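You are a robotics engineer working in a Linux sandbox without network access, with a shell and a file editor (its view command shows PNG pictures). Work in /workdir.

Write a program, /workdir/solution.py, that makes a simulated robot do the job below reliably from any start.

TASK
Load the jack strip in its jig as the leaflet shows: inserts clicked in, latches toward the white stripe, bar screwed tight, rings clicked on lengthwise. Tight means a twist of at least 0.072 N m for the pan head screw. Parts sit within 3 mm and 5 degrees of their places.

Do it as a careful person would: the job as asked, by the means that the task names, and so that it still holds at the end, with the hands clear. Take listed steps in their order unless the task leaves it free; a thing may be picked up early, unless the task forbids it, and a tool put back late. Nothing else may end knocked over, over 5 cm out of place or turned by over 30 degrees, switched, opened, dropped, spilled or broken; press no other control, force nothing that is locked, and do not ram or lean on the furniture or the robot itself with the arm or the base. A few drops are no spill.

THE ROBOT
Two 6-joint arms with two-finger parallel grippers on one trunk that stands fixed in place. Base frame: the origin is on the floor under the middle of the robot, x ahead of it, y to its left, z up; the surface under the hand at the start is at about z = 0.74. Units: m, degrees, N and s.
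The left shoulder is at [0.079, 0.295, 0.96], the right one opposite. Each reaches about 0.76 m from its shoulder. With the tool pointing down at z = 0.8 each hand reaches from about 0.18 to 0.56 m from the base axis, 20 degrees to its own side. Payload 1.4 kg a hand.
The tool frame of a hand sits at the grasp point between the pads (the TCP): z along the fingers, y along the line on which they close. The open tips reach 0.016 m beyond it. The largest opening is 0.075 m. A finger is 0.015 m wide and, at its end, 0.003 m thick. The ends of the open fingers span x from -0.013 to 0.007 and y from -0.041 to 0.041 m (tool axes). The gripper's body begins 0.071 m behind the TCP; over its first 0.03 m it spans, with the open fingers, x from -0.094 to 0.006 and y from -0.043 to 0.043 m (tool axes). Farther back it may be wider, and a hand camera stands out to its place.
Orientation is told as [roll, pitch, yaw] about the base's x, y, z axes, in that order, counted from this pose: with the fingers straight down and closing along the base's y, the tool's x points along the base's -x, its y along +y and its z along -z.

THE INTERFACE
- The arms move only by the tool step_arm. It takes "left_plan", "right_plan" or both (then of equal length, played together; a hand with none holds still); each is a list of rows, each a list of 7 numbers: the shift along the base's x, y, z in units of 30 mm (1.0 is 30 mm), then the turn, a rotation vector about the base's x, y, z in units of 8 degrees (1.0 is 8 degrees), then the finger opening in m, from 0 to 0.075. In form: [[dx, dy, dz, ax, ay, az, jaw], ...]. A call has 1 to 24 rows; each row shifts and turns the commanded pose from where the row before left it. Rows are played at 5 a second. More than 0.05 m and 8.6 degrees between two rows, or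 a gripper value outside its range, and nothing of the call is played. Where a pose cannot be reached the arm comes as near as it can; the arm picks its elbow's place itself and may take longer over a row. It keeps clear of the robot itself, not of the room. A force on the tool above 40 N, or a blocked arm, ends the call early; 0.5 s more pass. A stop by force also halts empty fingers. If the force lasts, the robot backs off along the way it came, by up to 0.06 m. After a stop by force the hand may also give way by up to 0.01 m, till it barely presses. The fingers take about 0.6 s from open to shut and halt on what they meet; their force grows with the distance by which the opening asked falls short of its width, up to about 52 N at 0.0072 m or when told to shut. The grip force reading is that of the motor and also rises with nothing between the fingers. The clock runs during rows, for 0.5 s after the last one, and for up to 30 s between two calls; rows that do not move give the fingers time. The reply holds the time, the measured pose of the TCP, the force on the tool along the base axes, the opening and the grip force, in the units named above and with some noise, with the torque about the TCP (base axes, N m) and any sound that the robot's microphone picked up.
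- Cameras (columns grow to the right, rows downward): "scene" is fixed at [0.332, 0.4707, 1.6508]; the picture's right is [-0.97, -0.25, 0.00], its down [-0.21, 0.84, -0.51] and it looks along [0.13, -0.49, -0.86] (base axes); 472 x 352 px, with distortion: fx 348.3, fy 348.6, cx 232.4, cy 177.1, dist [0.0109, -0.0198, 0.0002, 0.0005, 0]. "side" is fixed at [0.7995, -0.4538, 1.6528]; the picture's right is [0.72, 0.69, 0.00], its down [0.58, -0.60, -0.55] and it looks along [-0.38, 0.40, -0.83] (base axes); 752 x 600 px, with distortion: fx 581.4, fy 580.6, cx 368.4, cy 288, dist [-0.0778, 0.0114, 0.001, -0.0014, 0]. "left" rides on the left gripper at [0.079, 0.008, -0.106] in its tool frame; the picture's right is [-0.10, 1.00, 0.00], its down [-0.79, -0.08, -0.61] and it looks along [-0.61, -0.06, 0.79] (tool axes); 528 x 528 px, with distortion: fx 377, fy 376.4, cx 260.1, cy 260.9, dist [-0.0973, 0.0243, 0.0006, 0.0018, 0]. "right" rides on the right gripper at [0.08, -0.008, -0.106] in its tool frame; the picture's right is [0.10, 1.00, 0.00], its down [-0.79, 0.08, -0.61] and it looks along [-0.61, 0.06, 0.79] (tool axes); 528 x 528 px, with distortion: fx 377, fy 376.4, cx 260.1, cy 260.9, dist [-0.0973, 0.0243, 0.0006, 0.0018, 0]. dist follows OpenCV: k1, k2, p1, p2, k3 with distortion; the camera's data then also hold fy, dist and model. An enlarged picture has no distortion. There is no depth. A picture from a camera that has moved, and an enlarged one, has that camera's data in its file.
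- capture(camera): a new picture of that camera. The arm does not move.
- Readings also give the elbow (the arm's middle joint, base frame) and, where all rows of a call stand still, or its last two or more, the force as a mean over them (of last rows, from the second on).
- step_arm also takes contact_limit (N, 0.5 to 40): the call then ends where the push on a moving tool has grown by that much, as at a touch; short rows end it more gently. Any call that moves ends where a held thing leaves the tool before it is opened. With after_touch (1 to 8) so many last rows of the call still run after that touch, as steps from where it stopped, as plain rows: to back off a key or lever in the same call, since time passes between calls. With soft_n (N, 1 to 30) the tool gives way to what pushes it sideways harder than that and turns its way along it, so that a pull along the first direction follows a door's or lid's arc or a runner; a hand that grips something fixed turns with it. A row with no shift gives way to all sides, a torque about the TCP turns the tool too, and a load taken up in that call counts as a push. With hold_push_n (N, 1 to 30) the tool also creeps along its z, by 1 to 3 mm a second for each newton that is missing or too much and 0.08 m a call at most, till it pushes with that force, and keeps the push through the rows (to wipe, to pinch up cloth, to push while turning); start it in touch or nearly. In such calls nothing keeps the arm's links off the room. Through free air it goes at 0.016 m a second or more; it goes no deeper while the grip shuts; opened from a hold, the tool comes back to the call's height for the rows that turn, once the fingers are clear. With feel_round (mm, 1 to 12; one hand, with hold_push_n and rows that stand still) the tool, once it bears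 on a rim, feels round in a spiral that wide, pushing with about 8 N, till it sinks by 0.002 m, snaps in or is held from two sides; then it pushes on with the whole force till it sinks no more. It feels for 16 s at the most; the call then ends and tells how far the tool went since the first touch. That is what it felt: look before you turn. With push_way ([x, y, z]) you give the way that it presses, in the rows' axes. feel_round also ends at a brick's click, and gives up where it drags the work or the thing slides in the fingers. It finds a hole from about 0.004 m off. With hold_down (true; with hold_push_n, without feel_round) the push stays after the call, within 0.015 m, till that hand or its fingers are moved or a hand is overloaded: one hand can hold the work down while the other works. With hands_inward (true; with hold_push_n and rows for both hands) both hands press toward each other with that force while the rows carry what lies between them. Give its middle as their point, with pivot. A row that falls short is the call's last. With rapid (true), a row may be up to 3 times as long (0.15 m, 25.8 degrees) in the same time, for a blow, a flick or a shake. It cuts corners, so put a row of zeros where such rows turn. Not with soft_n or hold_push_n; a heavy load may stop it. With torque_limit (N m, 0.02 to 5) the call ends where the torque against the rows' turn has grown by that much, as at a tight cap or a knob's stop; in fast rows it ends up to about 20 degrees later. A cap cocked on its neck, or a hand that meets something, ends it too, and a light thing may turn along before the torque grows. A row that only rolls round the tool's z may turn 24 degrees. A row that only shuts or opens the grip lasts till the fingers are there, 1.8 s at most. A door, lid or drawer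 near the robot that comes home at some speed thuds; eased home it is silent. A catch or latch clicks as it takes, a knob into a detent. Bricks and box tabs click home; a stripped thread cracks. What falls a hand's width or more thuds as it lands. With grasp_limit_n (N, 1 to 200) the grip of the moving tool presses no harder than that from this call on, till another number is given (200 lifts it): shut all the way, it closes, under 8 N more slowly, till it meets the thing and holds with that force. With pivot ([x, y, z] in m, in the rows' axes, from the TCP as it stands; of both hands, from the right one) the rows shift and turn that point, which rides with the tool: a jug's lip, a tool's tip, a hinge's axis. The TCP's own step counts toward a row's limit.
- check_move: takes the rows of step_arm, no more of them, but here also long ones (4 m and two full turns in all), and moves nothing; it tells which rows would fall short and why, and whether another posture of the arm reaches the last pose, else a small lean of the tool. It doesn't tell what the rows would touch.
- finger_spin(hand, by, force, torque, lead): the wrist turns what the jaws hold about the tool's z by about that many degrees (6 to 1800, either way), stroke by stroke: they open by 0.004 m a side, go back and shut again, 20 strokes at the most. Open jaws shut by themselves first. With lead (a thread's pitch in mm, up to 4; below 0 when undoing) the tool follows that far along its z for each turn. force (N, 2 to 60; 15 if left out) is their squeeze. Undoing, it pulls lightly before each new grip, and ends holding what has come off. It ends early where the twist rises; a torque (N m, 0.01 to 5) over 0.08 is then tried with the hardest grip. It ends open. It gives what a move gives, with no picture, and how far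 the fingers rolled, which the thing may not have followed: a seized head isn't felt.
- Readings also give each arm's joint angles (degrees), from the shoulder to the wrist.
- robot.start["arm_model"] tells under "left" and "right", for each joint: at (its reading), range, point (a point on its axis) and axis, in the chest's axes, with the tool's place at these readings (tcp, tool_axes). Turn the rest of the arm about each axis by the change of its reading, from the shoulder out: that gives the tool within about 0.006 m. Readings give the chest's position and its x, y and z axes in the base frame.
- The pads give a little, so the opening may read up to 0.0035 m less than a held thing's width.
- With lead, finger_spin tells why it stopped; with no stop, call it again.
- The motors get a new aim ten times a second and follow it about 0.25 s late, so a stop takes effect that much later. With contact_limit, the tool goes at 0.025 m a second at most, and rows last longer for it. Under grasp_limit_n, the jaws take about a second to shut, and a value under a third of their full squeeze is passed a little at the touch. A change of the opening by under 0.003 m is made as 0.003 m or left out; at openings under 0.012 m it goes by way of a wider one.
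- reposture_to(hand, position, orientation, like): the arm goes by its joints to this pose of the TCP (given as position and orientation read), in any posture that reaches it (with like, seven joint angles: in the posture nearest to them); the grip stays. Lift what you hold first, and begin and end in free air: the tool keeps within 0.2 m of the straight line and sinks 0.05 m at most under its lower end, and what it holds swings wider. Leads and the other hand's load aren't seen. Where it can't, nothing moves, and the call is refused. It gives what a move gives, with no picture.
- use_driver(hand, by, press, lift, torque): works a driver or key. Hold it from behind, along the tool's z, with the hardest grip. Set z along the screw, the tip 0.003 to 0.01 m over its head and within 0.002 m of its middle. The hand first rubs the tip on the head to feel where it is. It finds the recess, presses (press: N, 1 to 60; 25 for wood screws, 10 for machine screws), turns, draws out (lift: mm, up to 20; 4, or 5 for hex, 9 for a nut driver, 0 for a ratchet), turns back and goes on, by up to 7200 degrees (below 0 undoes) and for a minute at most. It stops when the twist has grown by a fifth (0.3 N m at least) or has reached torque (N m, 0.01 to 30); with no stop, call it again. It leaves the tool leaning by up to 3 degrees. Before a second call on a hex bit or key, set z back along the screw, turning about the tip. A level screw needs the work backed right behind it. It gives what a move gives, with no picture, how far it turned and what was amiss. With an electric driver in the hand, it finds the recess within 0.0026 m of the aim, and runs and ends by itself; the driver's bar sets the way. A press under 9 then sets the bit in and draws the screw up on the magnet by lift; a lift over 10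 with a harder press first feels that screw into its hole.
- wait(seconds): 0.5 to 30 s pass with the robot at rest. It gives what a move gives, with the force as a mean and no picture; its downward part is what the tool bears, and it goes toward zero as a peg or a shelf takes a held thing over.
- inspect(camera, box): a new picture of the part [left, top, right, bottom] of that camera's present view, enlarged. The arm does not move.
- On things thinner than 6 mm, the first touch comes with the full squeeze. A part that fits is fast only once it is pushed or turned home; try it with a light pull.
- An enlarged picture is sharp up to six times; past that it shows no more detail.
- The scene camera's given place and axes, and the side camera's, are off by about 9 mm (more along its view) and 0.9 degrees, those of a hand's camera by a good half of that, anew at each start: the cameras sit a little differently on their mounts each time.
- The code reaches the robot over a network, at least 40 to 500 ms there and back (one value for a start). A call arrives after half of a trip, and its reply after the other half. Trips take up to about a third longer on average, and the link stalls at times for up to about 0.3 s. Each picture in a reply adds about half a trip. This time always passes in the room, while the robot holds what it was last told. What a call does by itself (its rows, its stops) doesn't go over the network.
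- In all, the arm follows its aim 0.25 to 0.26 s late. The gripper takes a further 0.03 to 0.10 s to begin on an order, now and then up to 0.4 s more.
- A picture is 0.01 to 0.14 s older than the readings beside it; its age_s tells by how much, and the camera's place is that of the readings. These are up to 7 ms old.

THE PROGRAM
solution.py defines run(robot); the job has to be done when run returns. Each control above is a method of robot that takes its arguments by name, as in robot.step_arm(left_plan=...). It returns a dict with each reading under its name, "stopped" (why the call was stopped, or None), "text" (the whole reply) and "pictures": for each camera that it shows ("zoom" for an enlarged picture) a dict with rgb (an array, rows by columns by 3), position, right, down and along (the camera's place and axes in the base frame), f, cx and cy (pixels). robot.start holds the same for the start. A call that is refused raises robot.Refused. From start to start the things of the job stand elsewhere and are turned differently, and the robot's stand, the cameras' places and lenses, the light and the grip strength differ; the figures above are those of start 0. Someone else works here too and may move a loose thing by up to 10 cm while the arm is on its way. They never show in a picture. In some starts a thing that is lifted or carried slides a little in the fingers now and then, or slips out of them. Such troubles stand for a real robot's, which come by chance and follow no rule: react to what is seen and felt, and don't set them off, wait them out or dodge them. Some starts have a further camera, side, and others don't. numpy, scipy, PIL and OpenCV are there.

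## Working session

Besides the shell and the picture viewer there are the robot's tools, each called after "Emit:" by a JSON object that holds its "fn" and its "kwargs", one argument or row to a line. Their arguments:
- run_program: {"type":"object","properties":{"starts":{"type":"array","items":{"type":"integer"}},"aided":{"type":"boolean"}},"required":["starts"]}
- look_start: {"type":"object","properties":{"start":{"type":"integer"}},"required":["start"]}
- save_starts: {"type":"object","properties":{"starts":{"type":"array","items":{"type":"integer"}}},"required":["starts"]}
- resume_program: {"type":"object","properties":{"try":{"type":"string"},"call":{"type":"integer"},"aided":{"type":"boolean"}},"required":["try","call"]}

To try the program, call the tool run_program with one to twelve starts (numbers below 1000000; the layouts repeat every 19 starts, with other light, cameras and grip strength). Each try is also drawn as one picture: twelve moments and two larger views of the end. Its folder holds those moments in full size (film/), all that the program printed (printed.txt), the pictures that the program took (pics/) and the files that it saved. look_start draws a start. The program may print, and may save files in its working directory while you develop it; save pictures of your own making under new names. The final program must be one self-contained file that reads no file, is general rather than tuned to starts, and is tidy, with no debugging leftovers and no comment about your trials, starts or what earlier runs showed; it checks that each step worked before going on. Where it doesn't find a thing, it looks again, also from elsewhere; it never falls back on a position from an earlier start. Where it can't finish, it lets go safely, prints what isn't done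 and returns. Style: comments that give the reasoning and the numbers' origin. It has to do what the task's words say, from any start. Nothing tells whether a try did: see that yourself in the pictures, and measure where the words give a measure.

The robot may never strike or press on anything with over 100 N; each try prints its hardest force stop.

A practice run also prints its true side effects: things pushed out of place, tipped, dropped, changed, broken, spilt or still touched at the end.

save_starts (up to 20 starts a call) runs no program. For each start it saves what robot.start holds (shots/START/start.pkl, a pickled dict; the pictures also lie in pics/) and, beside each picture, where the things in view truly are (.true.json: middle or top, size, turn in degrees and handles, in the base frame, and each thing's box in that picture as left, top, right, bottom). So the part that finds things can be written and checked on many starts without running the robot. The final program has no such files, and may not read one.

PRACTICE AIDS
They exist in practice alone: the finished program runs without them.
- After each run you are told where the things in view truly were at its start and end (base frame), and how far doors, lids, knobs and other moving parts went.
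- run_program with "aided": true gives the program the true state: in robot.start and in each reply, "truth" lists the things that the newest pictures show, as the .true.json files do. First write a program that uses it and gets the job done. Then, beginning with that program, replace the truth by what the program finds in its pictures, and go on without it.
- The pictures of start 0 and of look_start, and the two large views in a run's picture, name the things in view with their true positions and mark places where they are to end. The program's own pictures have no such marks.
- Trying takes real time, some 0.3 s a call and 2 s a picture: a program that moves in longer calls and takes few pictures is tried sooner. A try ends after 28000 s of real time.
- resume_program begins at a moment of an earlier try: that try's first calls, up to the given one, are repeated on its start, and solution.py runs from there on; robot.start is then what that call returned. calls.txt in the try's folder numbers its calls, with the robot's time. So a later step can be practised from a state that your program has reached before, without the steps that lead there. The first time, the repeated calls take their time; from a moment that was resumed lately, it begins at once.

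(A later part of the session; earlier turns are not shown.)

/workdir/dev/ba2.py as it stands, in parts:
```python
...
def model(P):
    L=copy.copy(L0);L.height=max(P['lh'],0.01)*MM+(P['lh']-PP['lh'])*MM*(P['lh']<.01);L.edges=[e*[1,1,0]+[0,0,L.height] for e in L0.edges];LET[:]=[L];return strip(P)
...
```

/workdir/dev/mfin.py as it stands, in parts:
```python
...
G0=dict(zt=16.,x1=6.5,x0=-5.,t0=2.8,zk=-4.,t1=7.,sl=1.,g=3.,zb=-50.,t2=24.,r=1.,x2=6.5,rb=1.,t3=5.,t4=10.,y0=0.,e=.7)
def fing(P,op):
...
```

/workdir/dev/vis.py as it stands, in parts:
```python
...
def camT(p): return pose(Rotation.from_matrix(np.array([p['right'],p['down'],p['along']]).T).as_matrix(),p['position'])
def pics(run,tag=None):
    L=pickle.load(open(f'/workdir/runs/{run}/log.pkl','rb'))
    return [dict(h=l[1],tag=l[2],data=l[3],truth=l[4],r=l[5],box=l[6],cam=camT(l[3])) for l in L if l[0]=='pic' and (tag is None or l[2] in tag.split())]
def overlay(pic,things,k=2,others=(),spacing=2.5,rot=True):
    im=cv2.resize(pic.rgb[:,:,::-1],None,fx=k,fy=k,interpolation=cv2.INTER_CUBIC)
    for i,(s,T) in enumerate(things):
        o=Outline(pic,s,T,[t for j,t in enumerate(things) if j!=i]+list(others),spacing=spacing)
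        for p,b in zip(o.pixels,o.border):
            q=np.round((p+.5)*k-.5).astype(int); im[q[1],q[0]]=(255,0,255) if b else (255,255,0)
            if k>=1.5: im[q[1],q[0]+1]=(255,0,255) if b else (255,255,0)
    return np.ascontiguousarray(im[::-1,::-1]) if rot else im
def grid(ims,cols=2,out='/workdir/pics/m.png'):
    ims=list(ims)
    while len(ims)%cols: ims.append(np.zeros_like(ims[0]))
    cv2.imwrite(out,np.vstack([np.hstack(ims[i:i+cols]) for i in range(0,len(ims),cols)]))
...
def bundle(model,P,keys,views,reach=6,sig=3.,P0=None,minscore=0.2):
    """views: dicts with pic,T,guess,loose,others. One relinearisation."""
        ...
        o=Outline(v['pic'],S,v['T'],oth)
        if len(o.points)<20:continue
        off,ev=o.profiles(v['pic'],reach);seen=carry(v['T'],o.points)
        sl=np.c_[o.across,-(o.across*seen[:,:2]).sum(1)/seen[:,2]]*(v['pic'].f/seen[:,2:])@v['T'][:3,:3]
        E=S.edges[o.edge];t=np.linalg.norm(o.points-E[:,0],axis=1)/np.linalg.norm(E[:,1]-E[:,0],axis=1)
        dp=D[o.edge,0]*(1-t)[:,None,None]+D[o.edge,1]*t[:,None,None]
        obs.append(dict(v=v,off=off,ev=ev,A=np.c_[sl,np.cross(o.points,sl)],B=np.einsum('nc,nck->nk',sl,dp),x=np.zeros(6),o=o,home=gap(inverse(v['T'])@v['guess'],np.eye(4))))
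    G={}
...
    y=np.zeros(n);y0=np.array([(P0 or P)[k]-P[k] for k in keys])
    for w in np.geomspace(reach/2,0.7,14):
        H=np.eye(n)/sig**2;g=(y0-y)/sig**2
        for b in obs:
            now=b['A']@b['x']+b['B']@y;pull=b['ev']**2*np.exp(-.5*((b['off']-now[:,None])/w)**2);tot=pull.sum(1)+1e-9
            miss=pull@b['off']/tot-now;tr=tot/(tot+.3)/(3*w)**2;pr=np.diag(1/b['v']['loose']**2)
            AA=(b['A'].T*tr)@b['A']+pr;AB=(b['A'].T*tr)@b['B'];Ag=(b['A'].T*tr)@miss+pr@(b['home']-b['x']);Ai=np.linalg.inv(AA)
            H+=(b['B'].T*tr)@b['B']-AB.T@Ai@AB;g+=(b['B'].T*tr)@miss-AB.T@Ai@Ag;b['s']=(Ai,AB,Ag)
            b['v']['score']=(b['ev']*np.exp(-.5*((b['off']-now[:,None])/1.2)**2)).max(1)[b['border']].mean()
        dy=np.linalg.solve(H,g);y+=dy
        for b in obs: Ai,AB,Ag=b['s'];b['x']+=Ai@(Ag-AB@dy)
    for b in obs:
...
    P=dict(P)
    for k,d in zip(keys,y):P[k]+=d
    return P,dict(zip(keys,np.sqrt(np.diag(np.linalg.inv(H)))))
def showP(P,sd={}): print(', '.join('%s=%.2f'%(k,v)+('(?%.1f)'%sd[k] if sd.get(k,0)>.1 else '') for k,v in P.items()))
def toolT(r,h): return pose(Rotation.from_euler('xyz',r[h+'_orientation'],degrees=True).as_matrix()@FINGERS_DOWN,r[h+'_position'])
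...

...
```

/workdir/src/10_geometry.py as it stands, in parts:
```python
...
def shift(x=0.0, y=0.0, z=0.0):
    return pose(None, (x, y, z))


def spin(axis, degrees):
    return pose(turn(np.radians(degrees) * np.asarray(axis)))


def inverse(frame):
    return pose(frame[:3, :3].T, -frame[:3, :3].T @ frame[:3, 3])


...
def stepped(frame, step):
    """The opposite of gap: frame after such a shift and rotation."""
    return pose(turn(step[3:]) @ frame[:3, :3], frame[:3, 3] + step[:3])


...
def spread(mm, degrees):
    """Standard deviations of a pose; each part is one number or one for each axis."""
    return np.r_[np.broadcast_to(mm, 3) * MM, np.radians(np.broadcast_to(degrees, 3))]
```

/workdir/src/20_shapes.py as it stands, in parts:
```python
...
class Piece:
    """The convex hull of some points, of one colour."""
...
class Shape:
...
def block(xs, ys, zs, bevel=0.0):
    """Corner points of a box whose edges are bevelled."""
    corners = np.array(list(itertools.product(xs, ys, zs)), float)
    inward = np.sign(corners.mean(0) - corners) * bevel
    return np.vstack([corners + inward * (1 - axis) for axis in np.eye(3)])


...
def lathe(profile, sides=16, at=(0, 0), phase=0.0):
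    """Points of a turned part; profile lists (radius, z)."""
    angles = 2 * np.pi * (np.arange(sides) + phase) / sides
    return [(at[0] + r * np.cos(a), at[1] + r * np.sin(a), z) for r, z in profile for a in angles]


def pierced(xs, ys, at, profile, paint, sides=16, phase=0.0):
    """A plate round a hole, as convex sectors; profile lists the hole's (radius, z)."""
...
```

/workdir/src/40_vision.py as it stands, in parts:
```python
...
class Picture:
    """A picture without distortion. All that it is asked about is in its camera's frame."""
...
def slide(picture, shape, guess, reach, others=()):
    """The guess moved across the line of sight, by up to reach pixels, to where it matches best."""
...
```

View /workdir/pics/m.png

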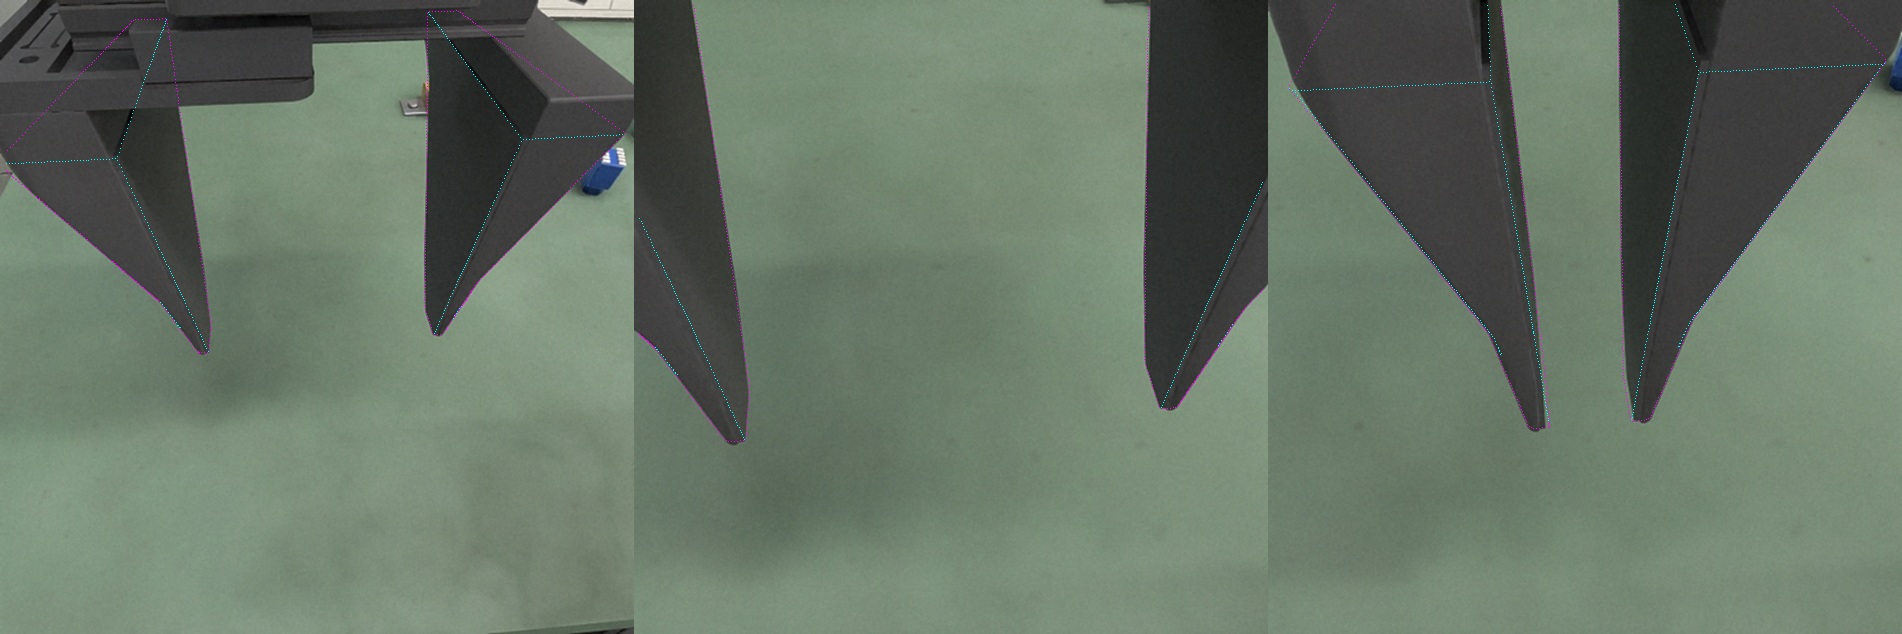

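```bash
cd /workdir; python3 - <<'E'
s=open('dev/vis.py').read()
s=s.replace("    y=np.zeros(n);y0=","""    G={}
    for i,b in enumerate(obs):G.setdefault(b['v'].get('group',i),[]).append(b)
    obs=[dict(g[0],vs=[b['v'] for b in g],border=np.concatenate([b['o'].border for b in g]),**{k:np.concatenate([b[k] for b in g]) for k in('ev','A','B')}) for g in G.values()]
    y=np.zeros(n);y0=""").replace("[b['o'].border].mean()","[b['border']].mean()").replace("    for b in obs:b['v']['T']=b['v']['T']@stepped(np.eye(4),b['x'])","    for b in obs:\n        for v in b['vs']:v['T']=v['T']@stepped(np.eye(4),b['x'])")
s+='''
def undist(p):
    K=np.array([[p['f'],0,p['cx']],[0,p.get('fy',p['f']),p['cy']],[0,0,1]]);K2=K.copy();K2[1,1]=p['f']
    return dict(p,rgb=cv2.undistort(p['rgb'],K,np.array(p['dist']),None,K2)) if 'dist' in p else p
def start(s): return pickle.load(open(f'/workdir/shots/{s}/start.pkl','rb'))
'''
open('dev/vis.py','w').write(s)
E
cat > dev/mfin2.py <<'E'
from mfin import *
P=dict(G0,x0=-4.8,t0=3.8,zk=-8.,t1=7.07,sl=1.05,g=3.6,t2=23.2,r=.5,x2=4.1,y0=-.55)
views=[]
for run in('004_start1','004_start2','004_start3'):
    for a in pics(run,'fing'):
        h=a['h'];op=a['r'][h+'_opening'];pic=Picture(a['data']);g=inverse(a['cam'])@toolT(a['r'],h);S=fing(P,op)
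        if op>.07 and a['box'][0]==0:
            g2,_=slide(pic,S,g,40);f=Fit(pic,S,g,spread(6,.5),reaches=(24,12,6),start=g2)
        if op>.01:views.append(dict(pic=pic,T=f.frame,guess=g,loose=spread(5,.3),key=op,group=(h,run),score=0))
for reach in(8,6,4,4):
    P,sd=bundle(fing,P,[k for k in P if k not in('zt','x1','zb','rb','t3','t4','e','r')],views,reach,P0=G0)
showP(P,sd)
for v in views[::8]:print(v['group'],gap(inverse(v['T']),inverse(v['guess']))*U,v['score'])
E=[]
for s in range(19):
    st=start(s)
    for h in('left','right'):
        p=undist(st['pictures'][h]);pic=Picture(p);g=inverse(camT(p))@toolT(st,h);S=fing(P,.075)
        g2,_=slide(pic,S,g,50);f=Fit(pic,S,g,spread(6,.5),reaches=(24,12,6,4),start=g2)
        E.append(gap(inverse(f.frame),inverse(g))*U)
        if s<4 or f.score<.45:print(s,h,E[-1],round(f.score,2))
print(np.mean(E,0),np.std(E,0))
E
cat > dev/mrest.py <<'E'
from vis import *
from mins import ins
R0=dict(L=15.,w=6.,b=3.,H=28.,t=3.,a=3.,gap=1.,bev=1.,bw=18.,bl=18.,bl2=68.,bh=10.)
def ring(P):
    g=type('G',(),P);ps=[Piece(block((-g.L,g.L),(-g.w,g.w),(0,g.b),g.bev),'orange'),Piece(block((-g.bw,g.bw),(-g.bl2,g.bl),(-g.bh,0),.3),'wood')]
    for s in(-1,1):
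        ps+=[Piece(block((s*g.L,s*(g.L-g.t)),(-g.w,g.w),(g.b,g.H-g.a),g.bev),'orange'),Piece(block((s*g.L,s*g.gap),(-g.w,g.w),(g.H-g.a,g.H),g.bev),'orange')]
    return Shape(ps)
S0=dict(R=4.5,H=4.2,c=1.2,cz=1.2,r=2.45,bz=-4.,bw=14.,bl=22.,bl2=72.,bh=16.,hr=3.3,rr=2.7)
def screw(P):
    g=type('G',(),P)
    return Shape([Piece(lathe([(g.R,0),(g.R,g.H-g.cz),(g.R-g.c,g.H)],16,(0,y)),'steel') for y in(0,50)]+[Piece(lathe([(g.r,-10),(g.r,1)],12,(0,y)),'steel') for y in(0,50)]+[Piece(block((-g.bw,g.bw),(-g.bl,g.bl2),(g.bz-g.bh,g.bz),.3),'wood')])
B0=dict(L=119.5,w=8.,t=3.,H=11.,l=101.,hy=112.,hr=2.8,hc=.7,ry=48.,rr=3.2,rc=1.,bev=.6)
def bar(P):
    g=type('G',(),P);ps=[];q=2**.5
    for s in(-1,1):
        ps+=pierced((-g.w,g.w),(s*g.l,s*g.L),(0,s*g.hy),[(g.hr,0),(g.hr,g.t-g.hc),(g.hr+g.hc,g.t)],'steel',12)
        ps+=pierced((-g.w,g.w),(0,s*g.l),(0,s*g.ry),[(q*g.rr,0),(q*g.rr,g.H-g.rc),(q*(g.rr+g.rc),g.H)],'steel',4,.5)
    return Shape(ps)
if __name__=='__main__':
  ims=[]
  for model,P,fix,sets in((ring,R0,'L',[('005_start5','ring rblock',shift(.6,-.245,.75))]),(screw,S0,'hr rr',[('005_start5','screw sblock',shift(.6,.31,.76))]),(bar,B0,'hy bev',[('005_start5','bar',shift(.525,.188,.74)@spin(Z,-14+90)),('003_start0','bar',shift(.46,.203,.74)@spin(Z,91))])):
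    S=model(P);views=[];Pi=P
    for run,tag,T in sets:
        for a in pics(run,tag):
            pic=Picture(a['data']);g=inverse(a['cam'])@T
            g2,sc=slide(pic,S,g,pic.f*.1);g2,sc=slide(pic,S,g2,24)
            f=Fit(pic,S,g2,spread(6,3),reaches=(24,16,8,4))
            views.append(dict(pic=pic,T=f.frame,guess=g2,loose=spread(10,3),score=f.score))
    for reach in(16,12,8,6,4,4,3):
        P,sd=bundle(model,P,[k for k in P if k not in fix.split()],views,reach,sig=2,P0=Pi)
    print(np.array([v['score'] for v in views]));showP(P,sd)
    S=model(P);ims+=[overlay(v['pic'],[(S,v['T'])],.9,spacing=3) for v in (views[2:6] if model!=bar else views[0:8:2])]
  grid(ims,4)
E
cd dev; python3 mfin2.py; python3 mrest.py
```

```text
zt=16.00, x1=6.50, x0=-5.58(?0.2), t0=3.59, zk=-8.11(?0.1), t1=6.70, sl=1.02, g=3.32, zb=-50.00, t2=22.56, r=0.50, x2=4.35, rb=1.00, t3=5.00, t4=10.00, y0=-0.76, e=0.70
('left', '004_start1') [ 2.59  2.47 10.45  0.3   0.34  0.01] 0.5902436239105047
('right', '004_start1') [-5.63  4.66 10.22 -0.69 -0.08 -0.15] 0.5647355217388936
('left', '004_start2') [ 2.66 -0.64  1.35 -0.29  0.05 -0.21] 0.5788746776918801
('right', '004_start2') [2.46 1.46 5.83 0.06 0.37 0.36] 0.5651155361421224
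('left', '004_start3') [-10.33   0.81  11.04   0.08   0.55  -0.24] 0.5598383592013523
('right', '004_start3') [ 1.9   3.11 -0.74 -0.27  0.64 -0.12] 0.5241720157502563
0 left [-7.64  6.65  9.76  0.25  0.51 -0.33] 0.55
0 right [ 3.41 -8.42 -0.41 -0.15  0.69  0.63] 0.52
1 left [ 2.17  2.01  9.89  0.13  0.58 -0.19] 0.58
1 right [-6.07  5.09  9.98 -0.66  0.37  0.09] 0.55
2 left [ 2.19 -0.45  0.95 -0.29  0.3  -0.18] 0.54
2 right [2.5  2.   5.41 0.06 0.53 0.4 ] 0.54
3 left [-2.54  6.37 -2.72  0.07  0.41 -0.16] 0.28
3 right [ 1.53  3.79 -0.81 -0.19  0.75  0.02] 0.51
6 right [-3.74 -0.04 11.03  0.67  0.38 -0.08] 0.33
15 left [-0.92 -1.34  1.45 -0.82  0.15  0.16] 0.26
[-2.8  -0.11  4.19 -0.04  0.67 -0.04] [3.7  3.47 4.15 0.27 0.24 0.21]
[0.52 0.59 0.62 0.6  0.6  0.61]
L=15.00, w=5.95, b=4.11, H=26.19, t=3.93, a=3.94, gap=1.57, bev=0.93, bw=17.04, bl=17.82, bl2=74.82(?0.3), bh=11.59
[0.5  0.67 0.6  0.64 0.59 0.63 0.59 0.58]
R=4.52, H=4.14(?0.5), c=1.73(?0.9), cz=1.08(?0.5), r=2.55, bz=-4.35, bw=16.96(?0.1), bl=24.94(?0.2), bl2=74.98(?0.2), bh=15.51(?0.1), hr=3.30, rr=2.70
[0.64 0.62 0.64 0.44 0.57 0.55 0.55 0.61 0.4 ]
L=119.38, w=8.16, t=2.09, H=10.55(?0.1), l=99.70(?0.1), hy=112.00, hr=3.01, hc=-0.01, ry=48.43(?0.5), rr=3.27, rc=0.06, bev=0.60
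```

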